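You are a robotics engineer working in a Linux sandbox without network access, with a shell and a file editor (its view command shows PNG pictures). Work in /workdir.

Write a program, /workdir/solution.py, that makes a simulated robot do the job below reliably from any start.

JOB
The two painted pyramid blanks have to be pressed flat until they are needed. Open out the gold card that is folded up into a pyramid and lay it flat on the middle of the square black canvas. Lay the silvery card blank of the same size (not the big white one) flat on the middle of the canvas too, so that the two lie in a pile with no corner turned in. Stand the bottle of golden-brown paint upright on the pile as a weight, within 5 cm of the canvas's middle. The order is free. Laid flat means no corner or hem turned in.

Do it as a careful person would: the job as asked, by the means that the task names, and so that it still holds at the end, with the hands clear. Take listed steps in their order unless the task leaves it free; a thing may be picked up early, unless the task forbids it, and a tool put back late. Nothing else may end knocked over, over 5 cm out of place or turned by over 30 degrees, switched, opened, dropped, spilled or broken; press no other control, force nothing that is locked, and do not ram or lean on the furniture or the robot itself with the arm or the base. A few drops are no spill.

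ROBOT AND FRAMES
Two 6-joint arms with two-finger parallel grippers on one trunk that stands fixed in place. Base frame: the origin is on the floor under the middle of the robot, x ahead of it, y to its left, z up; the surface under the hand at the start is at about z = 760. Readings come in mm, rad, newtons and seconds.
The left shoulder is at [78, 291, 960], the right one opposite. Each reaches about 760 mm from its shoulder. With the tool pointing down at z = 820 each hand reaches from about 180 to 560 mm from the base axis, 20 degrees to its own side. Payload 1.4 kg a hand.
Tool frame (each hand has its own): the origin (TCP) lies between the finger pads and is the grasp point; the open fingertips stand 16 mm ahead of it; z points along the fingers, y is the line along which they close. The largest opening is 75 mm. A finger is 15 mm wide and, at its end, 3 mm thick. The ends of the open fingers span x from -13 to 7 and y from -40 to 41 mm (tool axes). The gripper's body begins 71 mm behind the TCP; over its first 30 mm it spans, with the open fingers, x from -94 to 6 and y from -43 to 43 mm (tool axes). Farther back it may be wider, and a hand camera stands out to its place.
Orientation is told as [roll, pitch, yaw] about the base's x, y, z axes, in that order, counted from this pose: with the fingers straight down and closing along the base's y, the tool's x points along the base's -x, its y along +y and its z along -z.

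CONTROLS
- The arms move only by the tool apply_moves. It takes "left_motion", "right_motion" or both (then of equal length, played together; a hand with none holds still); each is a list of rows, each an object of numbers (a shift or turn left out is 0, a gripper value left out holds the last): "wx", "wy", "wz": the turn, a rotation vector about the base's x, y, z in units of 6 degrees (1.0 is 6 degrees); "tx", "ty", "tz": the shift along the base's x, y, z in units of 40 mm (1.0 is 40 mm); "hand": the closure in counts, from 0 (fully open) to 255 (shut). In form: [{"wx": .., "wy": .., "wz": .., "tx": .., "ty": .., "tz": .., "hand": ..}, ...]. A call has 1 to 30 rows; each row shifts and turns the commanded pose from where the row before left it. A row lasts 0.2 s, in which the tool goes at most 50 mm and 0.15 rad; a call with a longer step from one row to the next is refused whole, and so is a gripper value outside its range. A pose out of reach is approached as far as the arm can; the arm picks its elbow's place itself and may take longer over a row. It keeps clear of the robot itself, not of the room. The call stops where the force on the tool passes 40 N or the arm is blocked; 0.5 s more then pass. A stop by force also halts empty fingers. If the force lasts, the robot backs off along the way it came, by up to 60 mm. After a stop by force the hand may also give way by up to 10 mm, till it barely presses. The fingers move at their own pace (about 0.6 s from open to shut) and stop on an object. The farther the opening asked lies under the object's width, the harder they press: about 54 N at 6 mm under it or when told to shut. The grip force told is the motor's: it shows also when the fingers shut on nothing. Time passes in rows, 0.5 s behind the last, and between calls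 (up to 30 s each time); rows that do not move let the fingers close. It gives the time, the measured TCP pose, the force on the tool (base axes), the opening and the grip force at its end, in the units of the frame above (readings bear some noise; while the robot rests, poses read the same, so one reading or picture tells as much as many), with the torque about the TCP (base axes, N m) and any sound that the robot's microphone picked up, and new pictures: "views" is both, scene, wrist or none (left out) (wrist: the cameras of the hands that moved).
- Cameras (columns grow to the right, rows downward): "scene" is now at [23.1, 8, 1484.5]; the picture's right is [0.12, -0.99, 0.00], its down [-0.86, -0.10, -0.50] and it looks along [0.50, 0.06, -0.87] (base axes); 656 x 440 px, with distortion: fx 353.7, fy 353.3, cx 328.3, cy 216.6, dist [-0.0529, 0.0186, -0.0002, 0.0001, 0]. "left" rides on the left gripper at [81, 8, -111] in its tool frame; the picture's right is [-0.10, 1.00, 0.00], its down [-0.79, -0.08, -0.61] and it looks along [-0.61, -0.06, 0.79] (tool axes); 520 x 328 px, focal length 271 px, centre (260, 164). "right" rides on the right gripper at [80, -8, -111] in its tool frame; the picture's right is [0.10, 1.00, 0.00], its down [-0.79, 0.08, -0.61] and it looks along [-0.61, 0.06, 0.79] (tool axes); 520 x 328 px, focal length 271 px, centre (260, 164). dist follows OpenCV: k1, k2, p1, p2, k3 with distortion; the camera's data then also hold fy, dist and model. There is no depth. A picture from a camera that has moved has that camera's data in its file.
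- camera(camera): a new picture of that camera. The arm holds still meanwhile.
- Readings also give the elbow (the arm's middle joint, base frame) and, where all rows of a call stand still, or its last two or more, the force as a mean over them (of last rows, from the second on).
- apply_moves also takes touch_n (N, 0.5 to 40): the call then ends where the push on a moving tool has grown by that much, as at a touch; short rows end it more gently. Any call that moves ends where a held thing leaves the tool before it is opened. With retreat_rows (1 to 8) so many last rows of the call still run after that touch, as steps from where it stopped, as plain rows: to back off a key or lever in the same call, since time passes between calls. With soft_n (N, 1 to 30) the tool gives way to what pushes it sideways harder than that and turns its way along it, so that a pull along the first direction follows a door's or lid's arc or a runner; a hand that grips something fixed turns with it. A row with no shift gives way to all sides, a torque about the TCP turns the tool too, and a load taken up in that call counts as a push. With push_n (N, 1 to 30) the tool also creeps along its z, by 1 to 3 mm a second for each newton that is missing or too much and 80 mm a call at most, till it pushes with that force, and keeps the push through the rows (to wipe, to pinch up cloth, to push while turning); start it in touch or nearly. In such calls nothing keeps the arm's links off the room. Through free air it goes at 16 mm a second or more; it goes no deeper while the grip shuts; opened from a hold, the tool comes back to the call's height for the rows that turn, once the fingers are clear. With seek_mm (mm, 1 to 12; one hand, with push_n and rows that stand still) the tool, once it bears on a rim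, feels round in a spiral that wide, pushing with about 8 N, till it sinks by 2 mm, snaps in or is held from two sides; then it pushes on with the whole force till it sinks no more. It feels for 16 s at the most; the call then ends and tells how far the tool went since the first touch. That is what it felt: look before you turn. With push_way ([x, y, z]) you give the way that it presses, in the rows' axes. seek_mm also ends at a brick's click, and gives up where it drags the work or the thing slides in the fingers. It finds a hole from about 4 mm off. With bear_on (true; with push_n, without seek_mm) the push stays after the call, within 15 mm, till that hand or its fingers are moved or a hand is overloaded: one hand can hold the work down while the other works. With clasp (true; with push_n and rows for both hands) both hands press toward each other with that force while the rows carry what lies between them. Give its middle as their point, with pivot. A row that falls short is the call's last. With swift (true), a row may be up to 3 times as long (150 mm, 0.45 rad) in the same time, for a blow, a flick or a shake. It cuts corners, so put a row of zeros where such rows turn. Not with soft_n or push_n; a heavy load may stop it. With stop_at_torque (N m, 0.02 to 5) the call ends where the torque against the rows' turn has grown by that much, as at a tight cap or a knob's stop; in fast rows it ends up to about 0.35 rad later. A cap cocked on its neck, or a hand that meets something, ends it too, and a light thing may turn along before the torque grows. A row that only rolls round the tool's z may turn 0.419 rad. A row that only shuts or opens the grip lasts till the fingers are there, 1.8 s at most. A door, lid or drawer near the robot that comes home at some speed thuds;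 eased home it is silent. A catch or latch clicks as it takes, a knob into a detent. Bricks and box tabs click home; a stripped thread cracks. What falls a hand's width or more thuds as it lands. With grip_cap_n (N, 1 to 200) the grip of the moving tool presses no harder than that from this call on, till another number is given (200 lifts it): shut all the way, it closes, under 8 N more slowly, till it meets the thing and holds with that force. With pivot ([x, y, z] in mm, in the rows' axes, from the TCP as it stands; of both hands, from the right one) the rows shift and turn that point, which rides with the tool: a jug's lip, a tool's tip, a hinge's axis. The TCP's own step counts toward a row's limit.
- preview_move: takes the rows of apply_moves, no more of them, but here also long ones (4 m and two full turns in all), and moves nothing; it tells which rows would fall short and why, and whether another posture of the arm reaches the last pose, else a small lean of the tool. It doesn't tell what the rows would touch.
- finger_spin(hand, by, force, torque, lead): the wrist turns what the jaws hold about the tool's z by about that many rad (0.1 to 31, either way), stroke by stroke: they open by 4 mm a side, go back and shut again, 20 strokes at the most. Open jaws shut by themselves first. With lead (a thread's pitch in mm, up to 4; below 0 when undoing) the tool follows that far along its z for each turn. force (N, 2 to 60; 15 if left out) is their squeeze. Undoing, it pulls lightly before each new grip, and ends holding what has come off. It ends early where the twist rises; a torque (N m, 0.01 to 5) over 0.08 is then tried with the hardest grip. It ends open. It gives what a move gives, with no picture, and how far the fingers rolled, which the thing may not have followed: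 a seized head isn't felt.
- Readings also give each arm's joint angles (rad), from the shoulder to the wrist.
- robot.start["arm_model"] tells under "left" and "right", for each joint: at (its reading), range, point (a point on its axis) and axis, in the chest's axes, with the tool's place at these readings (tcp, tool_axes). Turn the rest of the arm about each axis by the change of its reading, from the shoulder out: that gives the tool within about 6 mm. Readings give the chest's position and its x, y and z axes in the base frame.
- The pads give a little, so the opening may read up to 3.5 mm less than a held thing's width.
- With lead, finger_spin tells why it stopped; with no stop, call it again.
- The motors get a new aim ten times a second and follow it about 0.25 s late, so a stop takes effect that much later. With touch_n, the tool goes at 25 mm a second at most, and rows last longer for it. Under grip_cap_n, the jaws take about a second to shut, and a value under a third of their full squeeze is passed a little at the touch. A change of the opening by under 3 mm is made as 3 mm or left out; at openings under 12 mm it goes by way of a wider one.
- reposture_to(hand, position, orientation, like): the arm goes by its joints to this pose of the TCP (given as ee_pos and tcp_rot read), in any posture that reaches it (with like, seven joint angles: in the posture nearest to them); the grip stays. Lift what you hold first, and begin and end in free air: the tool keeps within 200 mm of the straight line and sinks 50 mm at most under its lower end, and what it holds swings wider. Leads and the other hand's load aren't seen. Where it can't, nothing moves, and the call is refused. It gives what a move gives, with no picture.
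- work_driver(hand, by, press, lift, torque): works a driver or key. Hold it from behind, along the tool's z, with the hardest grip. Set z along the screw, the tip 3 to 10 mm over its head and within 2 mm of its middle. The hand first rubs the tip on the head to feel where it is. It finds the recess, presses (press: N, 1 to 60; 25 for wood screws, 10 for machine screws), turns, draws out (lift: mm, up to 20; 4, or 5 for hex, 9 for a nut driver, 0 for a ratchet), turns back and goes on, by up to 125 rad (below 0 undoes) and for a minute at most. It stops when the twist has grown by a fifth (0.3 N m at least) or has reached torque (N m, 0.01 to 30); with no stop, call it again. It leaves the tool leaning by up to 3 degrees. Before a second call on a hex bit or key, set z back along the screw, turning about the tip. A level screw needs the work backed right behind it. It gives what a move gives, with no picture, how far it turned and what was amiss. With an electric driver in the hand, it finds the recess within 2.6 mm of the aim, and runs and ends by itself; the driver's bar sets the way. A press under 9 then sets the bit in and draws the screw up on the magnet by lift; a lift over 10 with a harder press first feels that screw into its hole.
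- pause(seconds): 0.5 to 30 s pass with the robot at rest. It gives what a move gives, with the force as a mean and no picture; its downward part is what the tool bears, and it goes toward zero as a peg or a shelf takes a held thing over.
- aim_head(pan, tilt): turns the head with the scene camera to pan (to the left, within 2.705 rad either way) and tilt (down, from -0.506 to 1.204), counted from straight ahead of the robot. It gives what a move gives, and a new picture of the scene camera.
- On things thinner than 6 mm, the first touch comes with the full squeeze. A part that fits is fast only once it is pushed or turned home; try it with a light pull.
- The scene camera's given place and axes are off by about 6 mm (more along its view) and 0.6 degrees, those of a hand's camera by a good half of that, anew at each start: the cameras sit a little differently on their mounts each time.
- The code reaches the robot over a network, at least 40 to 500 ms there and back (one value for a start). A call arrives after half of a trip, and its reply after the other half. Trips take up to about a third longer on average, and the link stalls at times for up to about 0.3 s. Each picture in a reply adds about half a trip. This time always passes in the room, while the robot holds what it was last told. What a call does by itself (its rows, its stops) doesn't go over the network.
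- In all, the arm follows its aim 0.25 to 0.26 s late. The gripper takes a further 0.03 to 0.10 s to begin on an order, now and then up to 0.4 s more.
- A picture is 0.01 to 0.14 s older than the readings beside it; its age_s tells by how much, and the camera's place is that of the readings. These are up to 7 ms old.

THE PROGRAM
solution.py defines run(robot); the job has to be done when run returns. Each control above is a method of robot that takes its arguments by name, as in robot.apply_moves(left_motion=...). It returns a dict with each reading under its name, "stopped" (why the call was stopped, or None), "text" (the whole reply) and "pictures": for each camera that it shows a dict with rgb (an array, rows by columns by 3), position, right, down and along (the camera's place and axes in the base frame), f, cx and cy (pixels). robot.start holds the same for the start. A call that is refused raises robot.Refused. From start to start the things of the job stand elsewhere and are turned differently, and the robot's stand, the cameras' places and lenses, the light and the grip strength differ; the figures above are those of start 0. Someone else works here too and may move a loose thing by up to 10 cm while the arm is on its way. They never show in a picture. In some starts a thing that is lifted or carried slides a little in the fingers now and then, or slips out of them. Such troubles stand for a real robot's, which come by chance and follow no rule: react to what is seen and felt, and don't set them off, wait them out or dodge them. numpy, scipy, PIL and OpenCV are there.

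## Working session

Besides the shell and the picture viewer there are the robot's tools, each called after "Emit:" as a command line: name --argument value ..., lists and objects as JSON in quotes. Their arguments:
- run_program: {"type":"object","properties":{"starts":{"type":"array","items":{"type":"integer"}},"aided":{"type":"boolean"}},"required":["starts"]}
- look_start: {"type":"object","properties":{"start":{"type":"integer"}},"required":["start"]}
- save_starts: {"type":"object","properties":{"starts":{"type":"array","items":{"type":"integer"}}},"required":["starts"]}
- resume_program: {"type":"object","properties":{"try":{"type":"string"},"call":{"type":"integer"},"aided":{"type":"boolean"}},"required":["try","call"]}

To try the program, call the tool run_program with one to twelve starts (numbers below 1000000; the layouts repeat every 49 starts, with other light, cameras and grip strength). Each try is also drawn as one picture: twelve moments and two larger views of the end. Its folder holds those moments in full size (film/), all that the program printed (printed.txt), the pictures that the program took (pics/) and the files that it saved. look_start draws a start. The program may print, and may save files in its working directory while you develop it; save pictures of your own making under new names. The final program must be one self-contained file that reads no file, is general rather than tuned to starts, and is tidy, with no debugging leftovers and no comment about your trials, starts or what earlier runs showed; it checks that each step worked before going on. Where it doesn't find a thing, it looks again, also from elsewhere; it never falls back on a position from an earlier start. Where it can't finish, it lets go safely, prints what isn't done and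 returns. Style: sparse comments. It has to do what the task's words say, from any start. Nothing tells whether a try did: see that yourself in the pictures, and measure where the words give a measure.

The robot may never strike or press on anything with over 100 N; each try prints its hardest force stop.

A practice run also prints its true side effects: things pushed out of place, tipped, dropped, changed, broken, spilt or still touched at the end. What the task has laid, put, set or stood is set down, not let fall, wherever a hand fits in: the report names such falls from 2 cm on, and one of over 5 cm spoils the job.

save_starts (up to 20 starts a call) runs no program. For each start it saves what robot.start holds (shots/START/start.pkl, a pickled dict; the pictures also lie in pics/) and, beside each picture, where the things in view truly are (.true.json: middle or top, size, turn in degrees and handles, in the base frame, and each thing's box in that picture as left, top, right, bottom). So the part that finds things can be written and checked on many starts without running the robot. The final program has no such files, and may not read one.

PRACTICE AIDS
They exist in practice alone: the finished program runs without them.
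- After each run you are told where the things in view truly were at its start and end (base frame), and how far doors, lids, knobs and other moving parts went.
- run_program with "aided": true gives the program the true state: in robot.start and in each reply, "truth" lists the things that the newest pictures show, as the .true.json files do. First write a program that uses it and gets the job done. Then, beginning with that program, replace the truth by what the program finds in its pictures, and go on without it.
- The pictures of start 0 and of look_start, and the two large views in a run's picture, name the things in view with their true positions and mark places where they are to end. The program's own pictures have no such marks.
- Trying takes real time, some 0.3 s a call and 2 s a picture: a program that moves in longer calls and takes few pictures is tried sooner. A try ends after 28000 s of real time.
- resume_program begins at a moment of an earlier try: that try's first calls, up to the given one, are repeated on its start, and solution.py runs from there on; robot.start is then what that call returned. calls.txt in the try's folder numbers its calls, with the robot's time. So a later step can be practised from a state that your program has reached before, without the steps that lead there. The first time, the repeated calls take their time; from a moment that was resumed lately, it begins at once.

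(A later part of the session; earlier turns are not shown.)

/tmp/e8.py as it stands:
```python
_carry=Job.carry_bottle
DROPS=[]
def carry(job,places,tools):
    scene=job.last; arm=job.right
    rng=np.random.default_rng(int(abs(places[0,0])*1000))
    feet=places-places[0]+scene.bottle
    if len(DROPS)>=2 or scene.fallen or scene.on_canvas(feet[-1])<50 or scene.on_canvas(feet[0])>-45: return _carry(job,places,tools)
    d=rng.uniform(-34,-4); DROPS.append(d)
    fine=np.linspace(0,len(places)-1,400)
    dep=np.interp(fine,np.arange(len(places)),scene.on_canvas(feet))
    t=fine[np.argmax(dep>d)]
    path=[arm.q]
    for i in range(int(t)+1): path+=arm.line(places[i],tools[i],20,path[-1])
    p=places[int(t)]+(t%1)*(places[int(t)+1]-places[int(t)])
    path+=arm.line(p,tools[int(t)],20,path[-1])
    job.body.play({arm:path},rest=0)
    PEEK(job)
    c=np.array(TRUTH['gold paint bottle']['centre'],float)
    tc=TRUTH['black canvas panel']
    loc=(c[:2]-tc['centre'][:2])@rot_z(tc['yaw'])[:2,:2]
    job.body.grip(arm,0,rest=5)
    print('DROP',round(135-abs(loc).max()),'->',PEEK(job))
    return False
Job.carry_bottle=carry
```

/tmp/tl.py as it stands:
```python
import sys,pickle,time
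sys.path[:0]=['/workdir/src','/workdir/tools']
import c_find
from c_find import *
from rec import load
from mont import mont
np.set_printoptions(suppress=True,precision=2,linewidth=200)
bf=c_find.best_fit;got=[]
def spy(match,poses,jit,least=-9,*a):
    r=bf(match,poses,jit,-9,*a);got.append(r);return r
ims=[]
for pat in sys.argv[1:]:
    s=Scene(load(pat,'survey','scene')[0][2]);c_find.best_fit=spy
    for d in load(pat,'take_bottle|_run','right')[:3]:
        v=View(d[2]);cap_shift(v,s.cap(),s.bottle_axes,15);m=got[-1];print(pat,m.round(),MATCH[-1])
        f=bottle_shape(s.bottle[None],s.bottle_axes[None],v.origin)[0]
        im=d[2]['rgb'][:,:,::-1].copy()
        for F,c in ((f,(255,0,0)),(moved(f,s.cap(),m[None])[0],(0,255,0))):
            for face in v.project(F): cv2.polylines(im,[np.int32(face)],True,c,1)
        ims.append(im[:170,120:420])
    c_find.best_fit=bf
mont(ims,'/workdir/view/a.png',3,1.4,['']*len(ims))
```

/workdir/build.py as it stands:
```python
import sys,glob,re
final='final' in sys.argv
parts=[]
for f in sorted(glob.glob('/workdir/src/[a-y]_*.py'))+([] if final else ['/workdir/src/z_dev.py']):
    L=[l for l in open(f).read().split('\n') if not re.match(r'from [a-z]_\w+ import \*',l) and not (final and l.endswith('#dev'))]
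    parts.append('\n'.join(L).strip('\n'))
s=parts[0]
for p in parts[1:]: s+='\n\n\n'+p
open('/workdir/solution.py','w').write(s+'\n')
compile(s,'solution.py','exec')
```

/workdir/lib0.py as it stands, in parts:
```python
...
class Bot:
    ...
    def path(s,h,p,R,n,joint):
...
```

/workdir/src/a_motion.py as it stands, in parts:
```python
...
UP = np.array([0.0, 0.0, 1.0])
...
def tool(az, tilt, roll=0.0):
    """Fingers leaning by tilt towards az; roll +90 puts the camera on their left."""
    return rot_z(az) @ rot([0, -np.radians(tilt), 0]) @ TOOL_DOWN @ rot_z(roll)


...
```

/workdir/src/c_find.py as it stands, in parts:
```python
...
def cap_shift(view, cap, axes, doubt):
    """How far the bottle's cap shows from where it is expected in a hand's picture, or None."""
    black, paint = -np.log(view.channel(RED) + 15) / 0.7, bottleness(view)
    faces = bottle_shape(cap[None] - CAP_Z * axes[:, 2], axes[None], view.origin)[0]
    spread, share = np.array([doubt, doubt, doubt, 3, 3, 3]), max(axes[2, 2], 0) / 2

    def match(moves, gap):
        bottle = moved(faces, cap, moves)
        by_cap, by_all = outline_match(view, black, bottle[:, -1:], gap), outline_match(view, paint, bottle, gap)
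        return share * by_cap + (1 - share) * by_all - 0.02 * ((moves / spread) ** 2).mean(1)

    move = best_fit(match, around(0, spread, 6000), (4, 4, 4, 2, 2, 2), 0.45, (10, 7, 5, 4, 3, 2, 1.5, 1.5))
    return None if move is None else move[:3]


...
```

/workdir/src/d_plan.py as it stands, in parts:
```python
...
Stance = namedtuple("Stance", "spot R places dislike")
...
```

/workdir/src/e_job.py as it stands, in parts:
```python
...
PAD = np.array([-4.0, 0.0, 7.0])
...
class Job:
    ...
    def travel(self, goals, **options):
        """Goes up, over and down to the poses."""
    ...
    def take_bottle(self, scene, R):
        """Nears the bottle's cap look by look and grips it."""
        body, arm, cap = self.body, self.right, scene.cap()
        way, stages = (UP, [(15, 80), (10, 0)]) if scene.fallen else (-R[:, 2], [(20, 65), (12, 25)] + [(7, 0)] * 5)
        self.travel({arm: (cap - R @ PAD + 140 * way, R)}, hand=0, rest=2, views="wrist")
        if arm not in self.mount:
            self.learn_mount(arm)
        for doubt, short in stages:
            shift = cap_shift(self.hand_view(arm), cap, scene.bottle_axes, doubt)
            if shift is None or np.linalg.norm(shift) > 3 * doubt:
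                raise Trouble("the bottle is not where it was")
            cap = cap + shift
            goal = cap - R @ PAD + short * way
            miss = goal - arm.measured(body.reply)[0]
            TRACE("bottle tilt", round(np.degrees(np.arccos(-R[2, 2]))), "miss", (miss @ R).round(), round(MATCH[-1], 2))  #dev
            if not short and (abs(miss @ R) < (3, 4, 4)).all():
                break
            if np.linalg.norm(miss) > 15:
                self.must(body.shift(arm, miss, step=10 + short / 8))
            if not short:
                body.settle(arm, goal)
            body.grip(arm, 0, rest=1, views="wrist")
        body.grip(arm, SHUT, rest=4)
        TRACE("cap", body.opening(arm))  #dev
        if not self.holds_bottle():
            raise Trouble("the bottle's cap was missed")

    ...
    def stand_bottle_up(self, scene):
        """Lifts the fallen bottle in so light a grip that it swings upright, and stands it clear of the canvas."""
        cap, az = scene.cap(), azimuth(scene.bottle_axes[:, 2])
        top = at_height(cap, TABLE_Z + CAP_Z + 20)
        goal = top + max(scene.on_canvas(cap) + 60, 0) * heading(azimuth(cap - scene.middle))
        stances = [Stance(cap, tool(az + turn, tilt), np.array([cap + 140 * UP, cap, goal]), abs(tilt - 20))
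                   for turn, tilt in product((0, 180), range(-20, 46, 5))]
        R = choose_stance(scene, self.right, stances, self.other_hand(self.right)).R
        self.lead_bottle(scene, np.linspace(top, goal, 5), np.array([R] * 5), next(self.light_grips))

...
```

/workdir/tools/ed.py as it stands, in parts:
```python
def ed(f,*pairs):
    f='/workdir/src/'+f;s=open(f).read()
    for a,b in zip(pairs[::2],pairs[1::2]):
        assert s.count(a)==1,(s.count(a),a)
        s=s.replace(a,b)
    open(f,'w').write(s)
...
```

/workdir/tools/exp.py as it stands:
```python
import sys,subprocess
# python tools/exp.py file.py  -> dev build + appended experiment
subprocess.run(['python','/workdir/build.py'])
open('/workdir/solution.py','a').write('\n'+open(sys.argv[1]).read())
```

View /workdir/view/a.png

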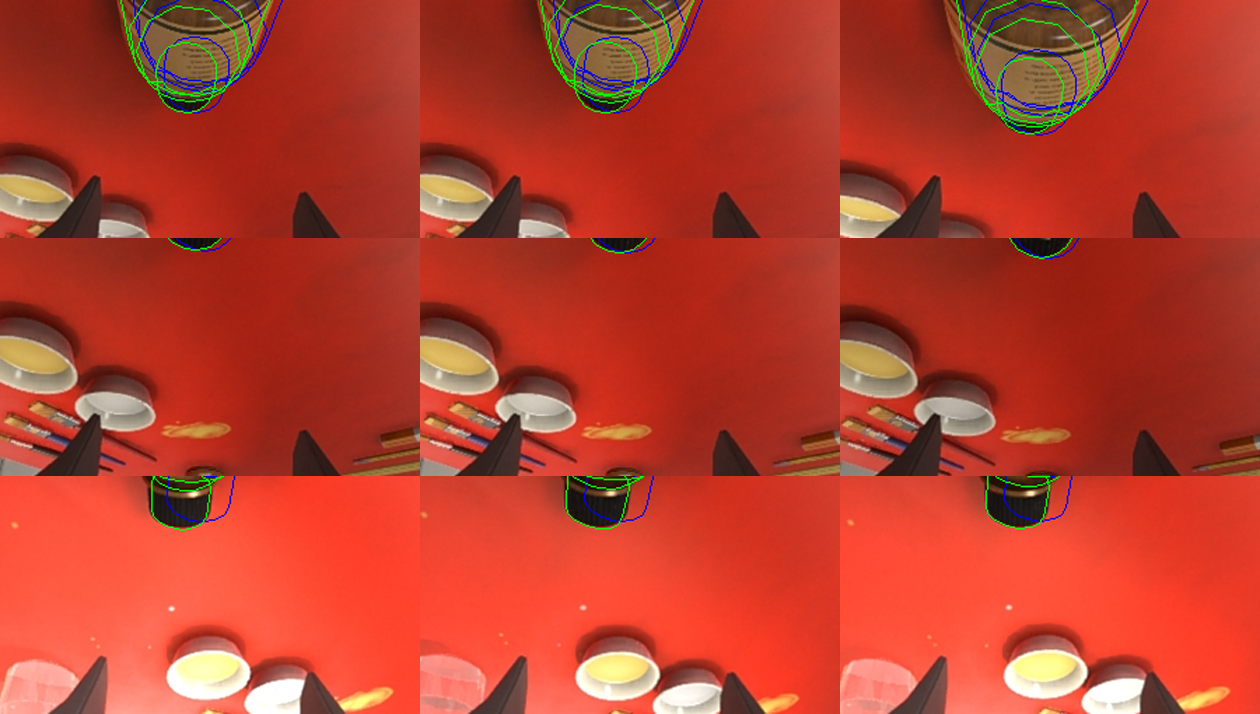

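```bash
cd /workdir && python - <<'E'
import sys; sys.path.insert(0,'tools')
from ed import *
ed('e_job.py','''        way, stages = (UP, [(15, 80), (10, 0)]) if scene.fallen else (-R[:, 2], [(20, 65), (12, 25)] + [(7, 0)] * 5)
        self.travel({arm: (cap - R @ PAD + 140 * way, R)}, hand=0, rest=2, views="wrist")
''','''        stages = [(15, 90), (8, 0)] if scene.fallen else [(20, 65), (12, 25)] + [(7, 0)] * 5
        self.travel({arm: (cap - R @ PAD - 140 * R[:, 2], R)}, hand=0, rest=2, views="wrist")
''','goal = cap - R @ PAD + short * way','goal = cap - R @ PAD - short * R[:, 2]',
'''        stances = [Stance(cap, tool(az + turn, tilt), np.array([cap + 140 * UP, cap, goal]), abs(tilt - 20))
                   for turn, tilt in product((0, 180), range(-20, 46, 5))]
''','''        tools = [tool(az + turn, tilt) for turn, tilt in product((0, 180), range(-20, 46, 5))]
        stances = [Stance(cap, R, np.array([cap - 140 * R[:, 2], cap, goal]), 60 * abs(R[2, 0] + 0.3)) for R in tools]
''')
ed('c_find.py','(4, 4, 4, 2, 2, 2), 0.45,','(4, 4, 4, 2, 2, 2), 0.39 + share / 8,')
E
python /tmp/tl.py 045; python build.py
```

```text
045 [ 1. -9. -7.  3.  6.  0.] 0.5649093457974198
```

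Emit:
resume_program --try "044_start136" --call 117 --aided true

```text
start 136: the program ran to its end; ended at 319 s after 60 calls; force stops 0; side effects: none; picture: runs/049_start136/film.png
truly, at the start (base frame, mm): folded gold pyramid middle [726.0, 142.0, 792.0], its own corners [[603.0, 150.0, 767.0], [603.0, 141.0, 767.0], [789.0, 32.0, 762.0], [795.0, 248.0, 762.0]], 73% lying open; middle of the canvas top [355.0, -23.0, 775.0], turned -129.0 degrees; top silver blank middle [672.0, 139.0, 764.0], its own corners [[774.0, 1.0, 764.0], [828.0, 210.0, 761.0], [615.0, 263.0, 767.0], [558.0, 59.0, 766.0]], 100% lying open; gold paint bottle middle [622.0, -122.0, 807.0], turned -72.0 degrees; black canvas panel middle [355.0, -23.0, 768.0], turned -129.0 degrees; gold paint cap middle [622.0, -122.0, 849.0], turned -72.0 degrees; dial middle [290.0, -470.0, 808.0], turned to 0.0 degrees (shut 0.0, open 355.0); kitchen timer middle [290.0, -470.0, 777.0], turned 100.0 degrees; dish of gold paint middle [590.0, -380.0, 774.0], turned 90.0 degrees
truly, at the end (base frame, mm): folded gold pyramid middle [359.0, -26.0, 777.0], its own corners [[194.0, -56.0, 778.0], [360.0, -194.0, 779.0], [497.0, -28.0, 782.0], [332.0, 109.0, 781.0]], 100% lying open; middle of the canvas top [355.0, -23.0, 775.0], turned -129.0 degrees; top silver blank middle [350.0, -34.0, 776.0], its own corners [[522.0, -30.0, 777.0], [382.0, 135.0, 777.0], [216.0, -8.0, 778.0], [350.0, -174.0, 779.0]], 100% lying open; gold paint bottle middle [350.0, -25.0, 824.0], turned -24.0 degrees; small spray bottle trigger middle [320.0, -649.0, 940.0], turned to -0.0 degrees (shut 0.0, open 20.0); dial middle [290.0, -470.0, 808.0], turned to 0.0 degrees (shut 0.0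, open 355.0); small spray bottle middle [310.0, -620.0, 872.0], turned 110.0 degrees; kitchen timer middle [290.0, -470.0, 777.0], turned 100.0 degrees; brush rinsing jar middle [450.0, -500.0, 807.0], turned 90.0 degrees; big white pyramid blank middle [564.0, 436.0, 761.0], its own corners [[426.0, 594.0, 762.0], [361.0, 334.0, 761.0], [656.0, 286.0, 764.0], [698.0, 545.0, 765.0]], 100% lying open; sponge middle [550.0, -610.0, 775.0]; dish of gold paint middle [590.0, -380.0, 774.0], turned 90.0 degrees
truly, parts that move: dial turns from 0 (shut) to 355 (open) degrees: 0 at the start, 0 to 0 on the way, 0 at the end; small spray bottle trigger turns from 0 (shut) to 20 (open) degrees: -0 at the start, -0 to -0 on the way, -0 at the end
Done.
```

Emit:
resume_program --try "044_start140" --call 100 --aided true

```text
start 140: the program ran to its end; ended at 258 s after 62 calls; force stops 0; side effects: none; picture: runs/050_start140/film.png
truly, at the start (base frame, mm): folded gold pyramid middle [726.0, 142.0, 792.0], its own corners [[603.0, 150.0, 767.0], [603.0, 141.0, 767.0], [789.0, 32.0, 762.0], [795.0, 248.0, 762.0]], 73% lying open; middle of the canvas top [375.0, 6.0, 775.0], turned -153.0 degrees; top silver blank middle [672.0, 139.0, 764.0], its own corners [[774.0, 1.0, 764.0], [828.0, 210.0, 761.0], [615.0, 264.0, 767.0], [558.0, 59.0, 766.0]], 100% lying open; gold paint bottle middle [502.0, -239.0, 807.0], turned -176.0 degrees; gold paint cap middle [502.0, -239.0, 849.0], turned -176.0 degrees; black canvas panel middle [375.0, 6.0, 768.0], turned -153.0 degrees; dial middle [290.0, -470.0, 808.0], turned to 0.0 degrees (shut 0.0, open 355.0); kitchen timer middle [290.0, -470.0, 777.0], turned 100.0 degrees; brush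 rinsing jar middle [450.0, -500.0, 807.0], turned 90.0 degrees; dish of gold paint middle [590.0, -380.0, 774.0], turned 90.0 degrees
truly, at the end (base frame, mm): folded gold pyramid middle [370.0, 1.0, 778.0], its own corners [[202.0, 13.0, 778.0], [329.0, -162.0, 780.0], [503.0, -35.0, 782.0], [376.0, 139.0, 781.0]], 100% lying open; middle of the canvas top [375.0, 6.0, 775.0], turned -153.0 degrees; top silver blank middle [370.0, -5.0, 776.0], its own corners [[538.0, -43.0, 777.0], [441.0, 151.0, 778.0], [245.0, 51.0, 778.0], [337.0, -141.0, 779.0]], 100% lying open; gold paint bottle middle [358.0, 7.0, 824.0], turned -128.0 degrees; small spray bottle trigger middle [321.0, -649.0, 940.0], turned to -0.0 degrees (shut 0.0, open 20.0); dial middle [290.0, -470.0, 808.0], turned to 0.0 degrees (shut 0.0, open 355.0); small spray bottle middle [310.0, -620.0, 872.0], turned 110.0 degrees; kitchen timer middle [290.0, -470.0, 777.0], turned 100.0 degrees; brush rinsing jar middle [450.0, -500.0, 807.0], turned 90.0 degrees; big white pyramid blank middle [564.0, 436.0, 761.0], its own corners [[425.0, 594.0, 762.0], [361.0, 334.0, 761.0], [656.0, 286.0, 764.0], [698.0, 545.0, 765.0]], 100% lying open; sponge middle [550.0, -610.0, 775.0]
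truly, parts that move: dial turns from 0 (shut) to 355 (open) degrees: 0 at the start, 0 to 0 on the way, 0 at the end; small spray bottle trigger turns from 0 (shut) to 20 (open) degrees: -0 at the start, -0 to -0 on the way, -0 at the end
Done.
```

```bash
cd /workdir && cp -r src src_v8; sed -i 's/len(DROPS)>=2/len(DROPS)>=1/; s/rng.uniform(-34,-4)/rng.uniform(-30,-8)/' /tmp/e8.py; python tools/exp.py /tmp/e8.py
```

```text
(no output)
```

Emit:
run_program --starts '[142,143,144,145,146,139]' --aided true

```text
start 142: the program ran to its end; ended at 347 s after 201 calls; force stops 0; side effects: none; picture: runs/051_start142/film.png
truly, at the start (base frame, mm): folded gold pyramid middle [726.0, 142.0, 792.0], its own corners [[603.0, 150.0, 767.0], [603.0, 141.0, 767.0], [789.0, 32.0, 762.0], [795.0, 248.0, 762.0]], 73% lying open; middle of the canvas top [395.0, 53.0, 775.0], turned 91.0 degrees; top silver blank middle [672.0, 139.0, 764.0], its own corners [[774.0, 1.0, 764.0], [828.0, 210.0, 761.0], [615.0, 263.0, 767.0], [558.0, 59.0, 766.0]], 100% lying open; gold paint bottle middle [671.0, -103.0, 807.0], turned -144.0 degrees; black canvas panel middle [395.0, 53.0, 768.0], turned 91.0 degrees; gold paint cap middle [671.0, -103.0, 849.0], turned -144.0 degrees; dial middle [290.0, -470.0, 808.0], turned to 0.0 degrees (shut 0.0, open 355.0)
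truly, at the end (base frame, mm): folded gold pyramid middle [404.0, 63.0, 777.0], its own corners [[236.0, 71.0, 776.0], [366.0, -101.0, 778.0], [538.0, 29.0, 782.0], [408.0, 201.0, 781.0]], 100% lying open; middle of the canvas top [395.0, 53.0, 775.0], turned 91.0 degrees; top silver blank middle [393.0, 58.0, 777.0], its own corners [[549.0, -11.0, 777.0], [493.0, 198.0, 778.0], [282.0, 139.0, 778.0], [333.0, -68.0, 779.0]], 100% lying open; gold paint bottle middle [387.0, 59.0, 824.0], turned -112.0 degrees; small spray bottle trigger middle [320.0, -649.0, 940.0], turned to -0.0 degrees (shut 0.0, open 20.0); dial middle [290.0, -470.0, 808.0], turned to 0.0 degrees (shut 0.0, open 355.0); small spray bottle middle [310.0, -620.0, 872.0], turned 110.0 degrees; kitchen timer middle [290.0, -470.0, 777.0], turned 100.0 degrees; brush rinsing jar middle [450.0, -500.0, 807.0], turned 90.0 degrees; big white pyramid blank middle [564.0, 436.0, 761.0], its own corners [[426.0, 594.0, 762.0], [361.0, 334.0, 761.0], [656.0, 286.0, 764.0], [698.0, 545.0, 765.0]], 100% lying open; sponge middle [550.0, -610.0, 775.0]; dish of gold paint middle [590.0, -380.0, 774.0], turned 90.0 degrees
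truly, parts that move: dial turns from 0 (shut) to 355 (open) degrees: 0 at the start, 0 to 0 on the way, 0 at the end; small spray bottle trigger turns from 0 (shut) to 20 (open) degrees: -0 at the start, -0 to -0 on the way, -0 at the end
DROP 16 -> z 16.0 tilt 0 at [118. -89.]
Trouble: the bottle was not brought all the way
Trouble: the bottle was not brought all the way
Done.

start 143: the program ran to its end; ended at 311 s after 194 calls; force stops 0; side effects: none; picture: runs/051_start143/film.png
truly, at the start (base frame, mm): folded gold pyramid middle [726.0, 92.0, 792.0], its own corners [[603.0, 100.0, 767.0], [603.0, 91.0, 767.0], [789.0, -18.0, 762.0], [795.0, 198.0, 762.0]], 73% lying open; middle of the canvas top [351.0, 39.0, 775.0], turned -122.0 degrees; top silver blank middle [672.0, 89.0, 764.0], its own corners [[774.0, -49.0, 764.0], [828.0, 160.0, 761.0], [615.0, 213.0, 767.0], [558.0, 9.0, 766.0]], 100% lying open; gold paint bottle middle [621.0, -219.0, 807.0], turned 131.0 degrees; black canvas panel middle [351.0, 39.0, 768.0], turned -122.0 degrees; gold paint cap middle [621.0, -219.0, 849.0], turned 131.0 degrees; big white pyramid blank middle [564.0, 386.0, 761.0], its own corners [[426.0, 544.0, 762.0], [361.0, 284.0, 761.0], [656.0, 236.0, 764.0], [698.0, 495.0, 765.0]], 100% lying open
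truly, at the end (base frame, mm): folded gold pyramid middle [355.0, 44.0, 778.0], its own corners [[188.0, 24.0, 780.0], [346.0, -124.0, 780.0], [493.0, 33.0, 782.0], [336.0, 180.0, 781.0]], 100% lying open; middle of the canvas top [351.0, 39.0, 775.0], turned -122.0 degrees; top silver blank middle [350.0, 31.0, 776.0], its own corners [[521.0, 41.0, 777.0], [376.0, 201.0, 777.0], [215.0, 51.0, 778.0], [355.0, -109.0, 779.0]], 100% lying open; gold paint bottle middle [342.0, 30.0, 824.0], turned 176.0 degrees; dial middle [290.0, -520.0, 808.0], turned to 0.0 degrees (shut 0.0, open 355.0); kitchen timer middle [290.0, -520.0, 777.0], turned 100.0 degrees; small spray bottle middle [310.0, -670.0, 872.0], turned 110.0 degrees; brush rinsing jar middle [450.0, -550.0, 807.0], turned 90.0 degrees; dish of gold paint middle [590.0, -430.0, 774.0], turned 90.0 degrees; dish of white glue middle [515.0, 675.0, 774.0], turned 90.0 degrees; big white pyramid blank middle [564.0, 386.0, 761.0], its own corners [[426.0, 544.0, 762.0], [361.0, 284.0, 761.0], [656.0, 236.0, 764.0], [698.0, 495.0, 765.0]], 100% lying open; sponge middle [550.0, -660.0, 775.0]
truly, parts that move: dial turns from 0 (shut) to 355 (open) degrees: 0 at the start, 0 to 0 on the way, 0 at the end
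DROP -3 -> z 16.0 tilt 1 at [  89. -103.]
Trouble: the bottle was not brought all the way
Done.

start 144: the program ran to its end; ended at 275 s after 147 calls; force stops 0; side effects: none; picture: runs/051_start144/film.png
truly, at the start (base frame, mm): folded gold pyramid middle [726.0, 142.0, 792.0], its own corners [[603.0, 150.0, 767.0], [603.0, 141.0, 767.0], [789.0, 32.0, 762.0], [795.0, 248.0, 762.0]], 73% lying open; middle of the canvas top [392.0, 71.0, 775.0], turned -84.0 degrees; top silver blank middle [672.0, 139.0, 764.0], its own corners [[774.0, 1.0, 764.0], [828.0, 210.0, 761.0], [615.0, 264.0, 767.0], [558.0, 59.0, 766.0]], 100% lying open; gold paint bottle middle [491.0, -234.0, 807.0], turned 44.0 degrees; black canvas panel middle [392.0, 71.0, 768.0], turned -84.0 degrees; gold paint cap middle [491.0, -234.0, 849.0], turned 44.0 degrees; dial middle [290.0, -470.0, 808.0], turned to 0.0 degrees (shut 0.0, open 355.0)
truly, at the end (base frame, mm): folded gold pyramid middle [400.0, 72.0, 778.0], its own corners [[232.0, 82.0, 777.0], [361.0, -92.0, 779.0], [533.0, 37.0, 783.0], [405.0, 209.0, 781.0]], 100% lying open; middle of the canvas top [392.0, 71.0, 775.0], turned -84.0 degrees; top silver blank middle [393.0, 66.0, 777.0], its own corners [[555.0, 11.0, 777.0], [480.0, 214.0, 778.0], [275.0, 135.0, 778.0], [345.0, -66.0, 779.0]], 100% lying open; gold paint bottle middle [371.0, 74.0, 824.0], turned 90.0 degrees; dial middle [290.0, -470.0, 808.0], turned to 0.0 degrees (shut 0.0, open 355.0); small spray bottle middle [310.0, -620.0, 872.0], turned 110.0 degrees; kitchen timer middle [290.0, -470.0, 777.0], turned 100.0 degrees; brush rinsing jar middle [450.0, -500.0, 807.0], turned 90.0 degrees; sponge middle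 [550.0, -610.0, 775.0]; big white pyramid blank middle [564.0, 436.0, 761.0], its own corners [[425.0, 594.0, 762.0], [361.0, 334.0, 761.0], [656.0, 286.0, 764.0], [698.0, 545.0, 765.0]], 100% lying open; dish of gold paint middle [590.0, -380.0, 774.0], turned 90.0 degrees
truly, parts that move: dial turns from 0 (shut) to 355 (open) degrees: 0 at the start, 0 to 0 on the way, 0 at the end
DROP -27 -> z -4.0 tilt 16 at [  39. -172.]
Trouble: the bottle was not brought all the way
Done.

start 145: the program ran to its end; ended at 421 s after 218 calls; force stops 2, the hardest at 43 N; side effects: gold paint tipped; picture: runs/051_start145/film.png
truly, at the start (base frame, mm): folded gold pyramid middle [676.0, 92.0, 792.0], its own corners [[553.0, 100.0, 767.0], [553.0, 91.0, 767.0], [739.0, -18.0, 762.0], [745.0, 198.0, 762.0]], 73% lying open; middle of the canvas top [291.0, 27.0, 775.0], turned -72.0 degrees; top silver blank middle [622.0, 89.0, 764.0], its own corners [[724.0, -49.0, 764.0], [778.0, 160.0, 761.0], [565.0, 213.0, 767.0], [508.0, 9.0, 766.0]], 100% lying open; gold paint bottle middle [544.0, -281.0, 807.0], turned -91.0 degrees; black canvas panel middle [291.0, 27.0, 768.0], turned -72.0 degrees; gold paint cap middle [544.0, -281.0, 849.0], turned -91.0 degrees
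truly, at the end (base frame, mm): folded gold pyramid middle [278.0, 35.0, 786.0], its own corners [[118.0, -4.0, 777.0], [276.0, -129.0, 776.0], [415.0, 35.0, 778.0], [247.0, 169.0, 781.0]], 100% lying open; middle of the canvas top [291.0, 27.0, 775.0], turned -72.0 degrees; top silver blank middle [271.0, 27.0, 777.0], its own corners [[442.0, 38.0, 777.0], [296.0, 196.0, 777.0], [135.0, 46.0, 777.0], [276.0, -113.0, 778.0]], 100% lying open; gold paint bottle middle [397.0, -136.0, 792.0], turned -2.0 degrees; dial middle [240.0, -520.0, 808.0], turned to 0.0 degrees (shut 0.0, open 355.0); small spray bottle trigger middle [270.0, -699.0, 940.0], turned to -0.0 degrees (shut 0.0, open 20.0); small spray bottle middle [260.0, -670.0, 872.0], turned 110.0 degrees; kitchen timer middle [240.0, -520.0, 777.0], turned 100.0 degrees; brush rinsing jar middle [400.0, -550.0, 807.0], turned 90.0 degrees; dish of gold paint middle [540.0, -430.0, 774.0], turned 90.0 degrees; sponge middle [500.0, -660.0, 775.0]; big white pyramid blank middle [514.0, 386.0, 761.0], its own corners [[376.0, 544.0, 762.0], [311.0, 284.0, 761.0], [606.0, 236.0, 764.0], [648.0, 495.0, 765.0]], 100% lying open; dish of white glue middle [465.0, 675.0, 774.0], turned 90.0 degrees; gold paint cap middle [396.0, -178.0, 792.0], turned -2.0 degrees
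truly, parts that move: dial turns from 0 (shut) to 355 (open) degrees: 0 at the start, 0 to 0 on the way, 0 at the end; small spray bottle trigger turns from 0 (shut) to 20 (open) degrees: -0 at the start, -0 to -0 on the way, -0 at the end
DROP -15 -> z -5.0 tilt 90 at [ 110. -196.]
Trouble: the bottle was not brought all the way
Trouble: the bottle's cap was missed
Trouble: the bottle's cap was missed
Trouble: the bottle's cap was missed
Trouble: the bottle's cap was missed
Trouble: the bottle's cap was missed
Trouble: the bottle's cap was missed
Trouble: the bottle's cap was missed
Not done: the gold card does not lie flat; the bottle does not stand on the canvas's middle; the bottle is not upright

start 146: the program ran to its end; ended at 398 s after 215 calls; force stops 0; side effects: gold paint tipped; gold paint was dropped, not set down; picture: runs/051_start146/film.png
truly, at the start (base frame, mm): folded gold pyramid middle [625.0, 260.0, 792.0], its own corners [[532.0, 179.0, 767.0], [539.0, 172.0, 767.0], [747.0, 227.0, 762.0], [599.0, 384.0, 762.0]], 73% lying open; middle of the canvas top [447.0, -100.0, 775.0], turned -15.0 degrees; top silver blank middle [590.0, 220.0, 764.0], its own corners [[759.0, 194.0, 764.0], [649.0, 381.0, 761.0], [461.0, 268.0, 767.0], [565.0, 82.0, 766.0]], 100% lying open; gold paint bottle middle [736.0, -203.0, 807.0], turned -180.0 degrees; black canvas panel middle [447.0, -100.0, 768.0], turned -15.0 degrees; big white pyramid blank middle [303.0, 353.0, 761.0], its own corners [[93.0, 367.0, 762.0], [231.0, 138.0, 761.0], [474.0, 313.0, 764.0], [320.0, 525.0, 765.0]], 100% lying open
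truly, at the end (base frame, mm): folded gold pyramid middle [461.0, -106.0, 786.0], its own corners [[317.0, -185.0, 777.0], [503.0, -265.0, 776.0], [594.0, -70.0, 781.0], [396.0, 15.0, 778.0]], 100% lying open; middle of the canvas top [447.0, -100.0, 775.0], turned -15.0 degrees; top silver blank middle [451.0, -116.0, 777.0], its own corners [[615.0, -68.0, 777.0], [437.0, 55.0, 777.0], [314.0, -127.0, 777.0], [487.0, -251.0, 779.0]], 100% lying open; gold paint bottle middle [634.0, -177.0, 792.0], turned -105.0 degrees; big white pyramid blank middle [303.0, 353.0, 761.0], its own corners [[93.0, 367.0, 762.0], [231.0, 138.0, 761.0], [474.0, 313.0, 764.0], [320.0, 525.0, 765.0]], 100% lying open; dish of white glue middle [64.0, 523.0, 774.0], turned 135.0 degrees
truly, parts that move: dial turns from 0 (shut) to 355 (open) degrees: 0 at the start, 0 to 0 on the way, 0 at the end
DROP 2 -> z -10.0 tilt 90 at [187. -77.]
Trouble: the bottle was not brought all the way
Trouble: the bottle is not where it was
Trouble: the bottle is not where it was
Trouble: the bottle is not where it was
Trouble: the bottle is not where it was
Trouble: the bottle is not where it was
Trouble: the bottle is not where it was
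Trouble: the bottle is not where it was
Not done: the gold card does not lie flat; the bottle does not stand on the canvas's middle

start 139: the program ran to its end; ended at 307 s after 181 calls; force stops 0; side effects: none; picture: runs/051_start139/film.png
truly, at the start (base frame, mm): folded gold pyramid middle [726.0, 142.0, 792.0], its own corners [[603.0, 150.0, 767.0], [603.0, 141.0, 767.0], [789.0, 32.0, 762.0], [795.0, 248.0, 762.0]], 73% lying open; middle of the canvas top [367.0, -34.0, 775.0], turned 57.0 degrees; top silver blank middle [672.0, 139.0, 764.0], its own corners [[774.0, 1.0, 764.0], [828.0, 210.0, 761.0], [615.0, 264.0, 767.0], [558.0, 59.0, 766.0]], 100% lying open; gold paint bottle middle [557.0, -285.0, 807.0], turned -9.0 degrees; black canvas panel middle [367.0, -34.0, 768.0], turned 57.0 degrees; gold paint cap middle [557.0, -285.0, 849.0], turned -9.0 degrees; dial middle [290.0, -470.0, 808.0], turned to 0.0 degrees (shut 0.0, open 355.0); kitchen timer middle [290.0, -470.0, 777.0], turned 100.0 degrees; brush rinsing jar middle [450.0, -500.0, 807.0], turned 90.0 degrees; dish of gold paint middle [590.0, -380.0, 774.0], turned 90.0 degrees
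truly, at the end (base frame, mm): folded gold pyramid middle [366.0, -38.0, 778.0], its own corners [[198.0, -38.0, 779.0], [336.0, -204.0, 780.0], [501.0, -66.0, 782.0], [364.0, 100.0, 781.0]], 100% lying open; middle of the canvas top [367.0, -34.0, 775.0], turned 57.0 degrees; top silver blank middle [358.0, -45.0, 776.0], its own corners [[527.0, -70.0, 777.0], [416.0, 116.0, 777.0], [229.0, 2.0, 778.0], [334.0, -183.0, 779.0]], 100% lying open; gold paint bottle middle [354.0, -42.0, 824.0], turned 34.0 degrees; small spray bottle trigger middle [321.0, -649.0, 940.0], turned to -0.0 degrees (shut 0.0, open 20.0); dial middle [290.0, -470.0, 808.0], turned to 0.0 degrees (shut 0.0, open 355.0); small spray bottle middle [310.0, -620.0, 872.0], turned 110.0 degrees; kitchen timer middle [290.0, -470.0, 777.0], turned 100.0 degrees; brush rinsing jar middle [450.0, -500.0, 807.0], turned 90.0 degrees; big white pyramid blank middle [564.0, 436.0, 761.0], its own corners [[425.0, 594.0, 762.0], [361.0, 334.0, 761.0], [656.0, 286.0, 764.0], [698.0, 545.0, 765.0]], 100% lying open; sponge middle [550.0, -610.0, 775.0]; dish of gold paint middle [590.0, -380.0, 774.0], turned 90.0 degrees
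truly, parts that move: dial turns from 0 (shut) to 355 (open) degrees: 0 at the start, 0 to 0 on the way, 0 at the end; small spray bottle trigger turns from 0 (shut) to 20 (open) degrees: -0 at the start, -0 to -0 on the way, -0 at the end
DROP -15 -> z -24.0 tilt 106 at [ 148. -191.]
Trouble: the bottle was not brought all the way
Done.
```

```bash
cd /workdir && ls && wc -l src/*.py && cat build.py
```

```text
__pycache__
build.py
dev.py
exp1.py
lib0.py
pics
runs
shots
solution.py
src
src_v1
src_v2
src_v3
src_v4
src_v5
src_v6
src_v7
src_v8
start0
tools
view
  227 src/a_motion.py
   98 src/b_view.py
  337 src/c_find.py
  186 src/d_plan.py
  547 src/e_job.py
   61 src/z_dev.py
 1456 total
import sys,glob,re
final='final' in sys.argv
parts=[]
for f in sorted(glob.glob('/workdir/src/[a-y]_*.py'))+([] if final else ['/workdir/src/z_dev.py']):
    L=[l for l in open(f).read().split('\n') if not re.match(r'from [a-z]_\w+ import \*',l) and not (final and l.endswith('#dev'))]
    parts.append('\n'.join(L).strip('\n'))
s=parts[0]
for p in parts[1:]: s+='\n\n\n'+p
open('/workdir/solution.py','w').write(s+'\n')
compile(s,'solution.py','exec')
```

```bash
cd /workdir && cat src/a_motion.py
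```

```text
from collections import namedtuple
from functools import cached_property
from itertools import cycle, product

import cv2
import numpy as np
from scipy.optimize import least_squares  #dev
from scipy.spatial.transform import Rotation

UP = np.array([0.0, 0.0, 1.0])
TOOL_DOWN = np.diag([-1.0, 1.0, -1.0])
JOINTS = [0, 1, 3, 4, 5, 6]
FRICTION_LAG = np.array([4, 15, 8, 6, 6, 5]) / 1000
SHUT = 255


class Trouble(Exception):
    """A step cannot be done."""


def rot(vector):
    return Rotation.from_rotvec(vector).as_matrix()


def rotvec(matrix):
    return Rotation.from_matrix(matrix).as_rotvec()


def rot_z(degrees):
    return rot(np.multiply.outer(np.radians(degrees), UP))


def heading(degrees):
    return rot_z(degrees)[:, 0]


def azimuth(vector):
    return np.degrees(np.arctan2(vector[1], vector[0]))


def wrap(degrees, period=360.0):
    return (degrees + period / 2) % period - period / 2


def at_height(point, z):
    return np.array([point[0], point[1], z], float)


def flat_distance(a, b):
    return float(np.hypot(a[0] - b[0], a[1] - b[1]))


def capped(vector, length):
    return vector * length / max(np.linalg.norm(vector), length)


def tool(az, tilt, roll=0.0):
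    """Fingers leaning by tilt towards az; roll +90 puts the camera on their left."""
    return rot_z(az) @ rot([0, -np.radians(tilt), 0]) @ TOOL_DOWN @ rot_z(roll)


def between(first, final, count):
    """Orientations evenly spread from one to another."""
    return rot(np.linspace(0, 1, count)[:, None] * rotvec(final @ first.T)) @ first


def counts(opening):
    return int(round(SHUT * (1 - opening / 75)))


class Arm:
    """One arm's kinematics, and the pose that it was last told."""

    def __init__(self, start, side):
        model = start["arm_model"][side]
        origin, axes = np.array(start["chest position"]), np.array(start["chest axes"])
        self.side = side
        self.zero = np.array(model["at"])[JOINTS]
        self.limits = np.array(model["range"])[JOINTS]
        self.points = np.array(model["point"])[JOINTS] @ axes + origin
        self.axes = np.array(model["axis"])[JOINTS] @ axes
        self.axes /= np.linalg.norm(self.axes, axis=1)[:, None]
        self.tcp = np.array(model["tcp"]) @ axes + origin
        self.frame = Rotation.from_matrix((np.array(model["tool_axes"]) @ axes).T).as_matrix()
        self.sync(start)

    def chain(self, q):
        turns = rot(self.axes * (np.asarray(q) - self.zero)[:, None])
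        R, shift, points, axes = np.eye(3), np.zeros(3), [], []
        for point, axis, turn in zip(self.points, self.axes, turns):
            points.append(R @ point + shift)
            axes.append(R @ axis)
            shift = shift + R @ (point - turn @ point)
            R = R @ turn
        return R @ self.tcp + shift, R @ self.frame, np.array(points), np.array(axes)

    def pose(self, q=None):
        return self.chain(self.q if q is None else q)[:2]

    def track(self, p, R, q, margin=0.04):
        """Joint angles for the pose, found from q on, and what they miss it by."""
        for _ in range(40):
            now, frame, points, axes = self.chain(q)
            error = np.r_[p - now, 200 * rotvec(R @ frame.T)]
            if np.linalg.norm(error) < 0.1:
                break
            jac = np.r_[np.cross(axes, now - points).T, 200 * axes.T]
            step = np.linalg.solve(jac.T @ jac + 50 * np.eye(6), jac.T @ error)
            step *= min(1, 0.5 / max(abs(step).max(), 1e-9))
            before, q = q, np.clip(q + step, self.limits[:, 0] + margin, self.limits[:, 1] - margin)
            if abs(q - before).max() < 1e-4:
                break
        return q, np.linalg.norm(error)

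    def solve(self, p, R):
        """Joint angles for the pose, or None."""
        swing = -np.radians(self.bearing(p - 150 * R[:, 2]))
        for roll in (0.0, 1.5, -1.5):
            q, miss = self.track(p, R, np.array([swing, 0.6, 1.5, 0.5, 1.57, roll]))
            if miss < 1:
                return q
        return None

    def leeway(self, q):
        return min((q - self.limits[:, 0]).min(), (self.limits[:, 1] - q).min())

    def bearing(self, point):
        return azimuth(point - self.points[0])

    def points_over(self, point, z):
        """Points over this one at a height of at least z, each nearer to the shoulder."""
        return [at_height(point - back * heading(self.bearing(point)), max(point[2], z)) for back in (0, 25, 50)]

    def measured(self, reply):
        angles = Rotation.from_euler("xyz", reply[self.side + "_tcp_rot"])
        return np.array(reply[self.side + "_ee_pos"]), angles.as_matrix() @ TOOL_DOWN

    def sync(self, reply):
        self.told = self.measured(reply)
        self.q = self.track(*self.told, np.array(reply[self.side + "_joint angles"])[JOINTS], 0)[0]
        self.lead = np.zeros(6)

    def line(self, p, R=None, step=30.0, q=None):
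        """Joint angles along a straight move, or None where it leaves the reach."""
        q = self.q if q is None else q
        p0, R0 = self.pose(q)
        turn = np.zeros(3) if R is None else rotvec(R @ R0.T)
        count = int(max(np.linalg.norm(p - p0) / step, np.linalg.norm(turn) / min(0.1, step / 200))) + 1
        path = []
        for share in np.arange(1, count + 1) / count:
            q, miss = self.track(p0 + share * (p - p0), rot(share * turn) @ R0, q)
            if miss > 2:
                return None
            path.append(q)
        return path

    def swing(self, goal, q=None):
        """Joint angles along a move by the joints."""
        q = self.q if q is None else q
        fine = [q + s * (goal - q) for s in np.linspace(0, 1, 13)]
        poses = [self.pose(each) for each in fine]
        rows = max(max(np.linalg.norm(b[0] - a[0]) / 36, np.linalg.norm(rotvec(b[1] @ a[1].T)) / 0.11)
                   for a, b in zip(poses, poses[1:]))
        count = int(12 * rows) + 1
        return [q + (i + 1) / count * (goal - q) for i in range(count)]

    def row(self, q, gain):
        """The next row, leading each joint by the lag that its friction causes."""
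        self.lead = np.clip(self.lead + gain * (q - self.q), -FRICTION_LAG, FRICTION_LAG)
        self.q = q
        p, R = self.pose(q + self.lead)
        shift, turn = capped(p - self.told[0], 49), capped(rotvec(R @ self.told[1].T), 0.147)
        self.told = self.told[0] + shift, rot(turn) @ self.told[1]
        values = np.r_[shift / 40, np.degrees(turn) / 6]
        return dict(zip(("tx", "ty", "tz", "wx", "wy", "wz"), map(float, values)))


class Body:
    """Plays joint paths on the robot and keeps its latest reply."""

    def __init__(self, robot):
        self.robot, self.reply = robot, robot.start
        self.left, self.right = Arm(robot.start, "left"), Arm(robot.start, "right")

    def play(self, paths, hand=None, rest=0, views=None, gain=4, **options):
        """True if the paths were played to their ends."""
        if any(path is None for path in paths.values()):
            raise Trouble("a pose is out of reach")
        length = max(map(len, paths.values())) + rest
        for first in range(0, length, 30):
            call = dict(options)
            for arm, path in paths.items():
                rows = [arm.row(path[min(i, len(path) - 1)], gain) for i in range(first, min(first + 30, length))]
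                if hand is not None:
                    rows[0]["hand"] = hand
                call[arm.side + "_motion"] = rows
            if views and first + 30 >= length:
                call["views"] = views
            try:
                self.reply = self.robot.apply_moves(**call)
                stopped = self.reply["stopped"] or "out of reach" in self.reply["text"]
            except self.robot.Refused:
                stopped = True
            if stopped:
                self.left.sync(self.reply)
                self.right.sync(self.reply)
                return False
        return True

    def slide(self, arm, p, R=None, step=30.0, **options):
        return self.play({arm: arm.line(p, R, step)}, **options)

    def shift(self, arm, by, step=30.0, **options):
        return self.slide(arm, arm.pose()[0] + by, None, step, **options)

    def settle(self, arm, p):
        """Nudges the hand till it reads at p, without the lead for friction, which overshoots in small moves."""
        for _ in range(8):
            miss = p - arm.measured(self.reply)[0]
            if np.linalg.norm(miss) < 2.5 or not self.shift(arm, capped(miss, 8), gain=0):
                break

    def grip(self, arm, hand, rest=3, **options):
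        return self.play({arm: [arm.q]}, hand, rest, **options)

    def opening(self, arm):
        return self.reply[arm.side + "_opening"]
```

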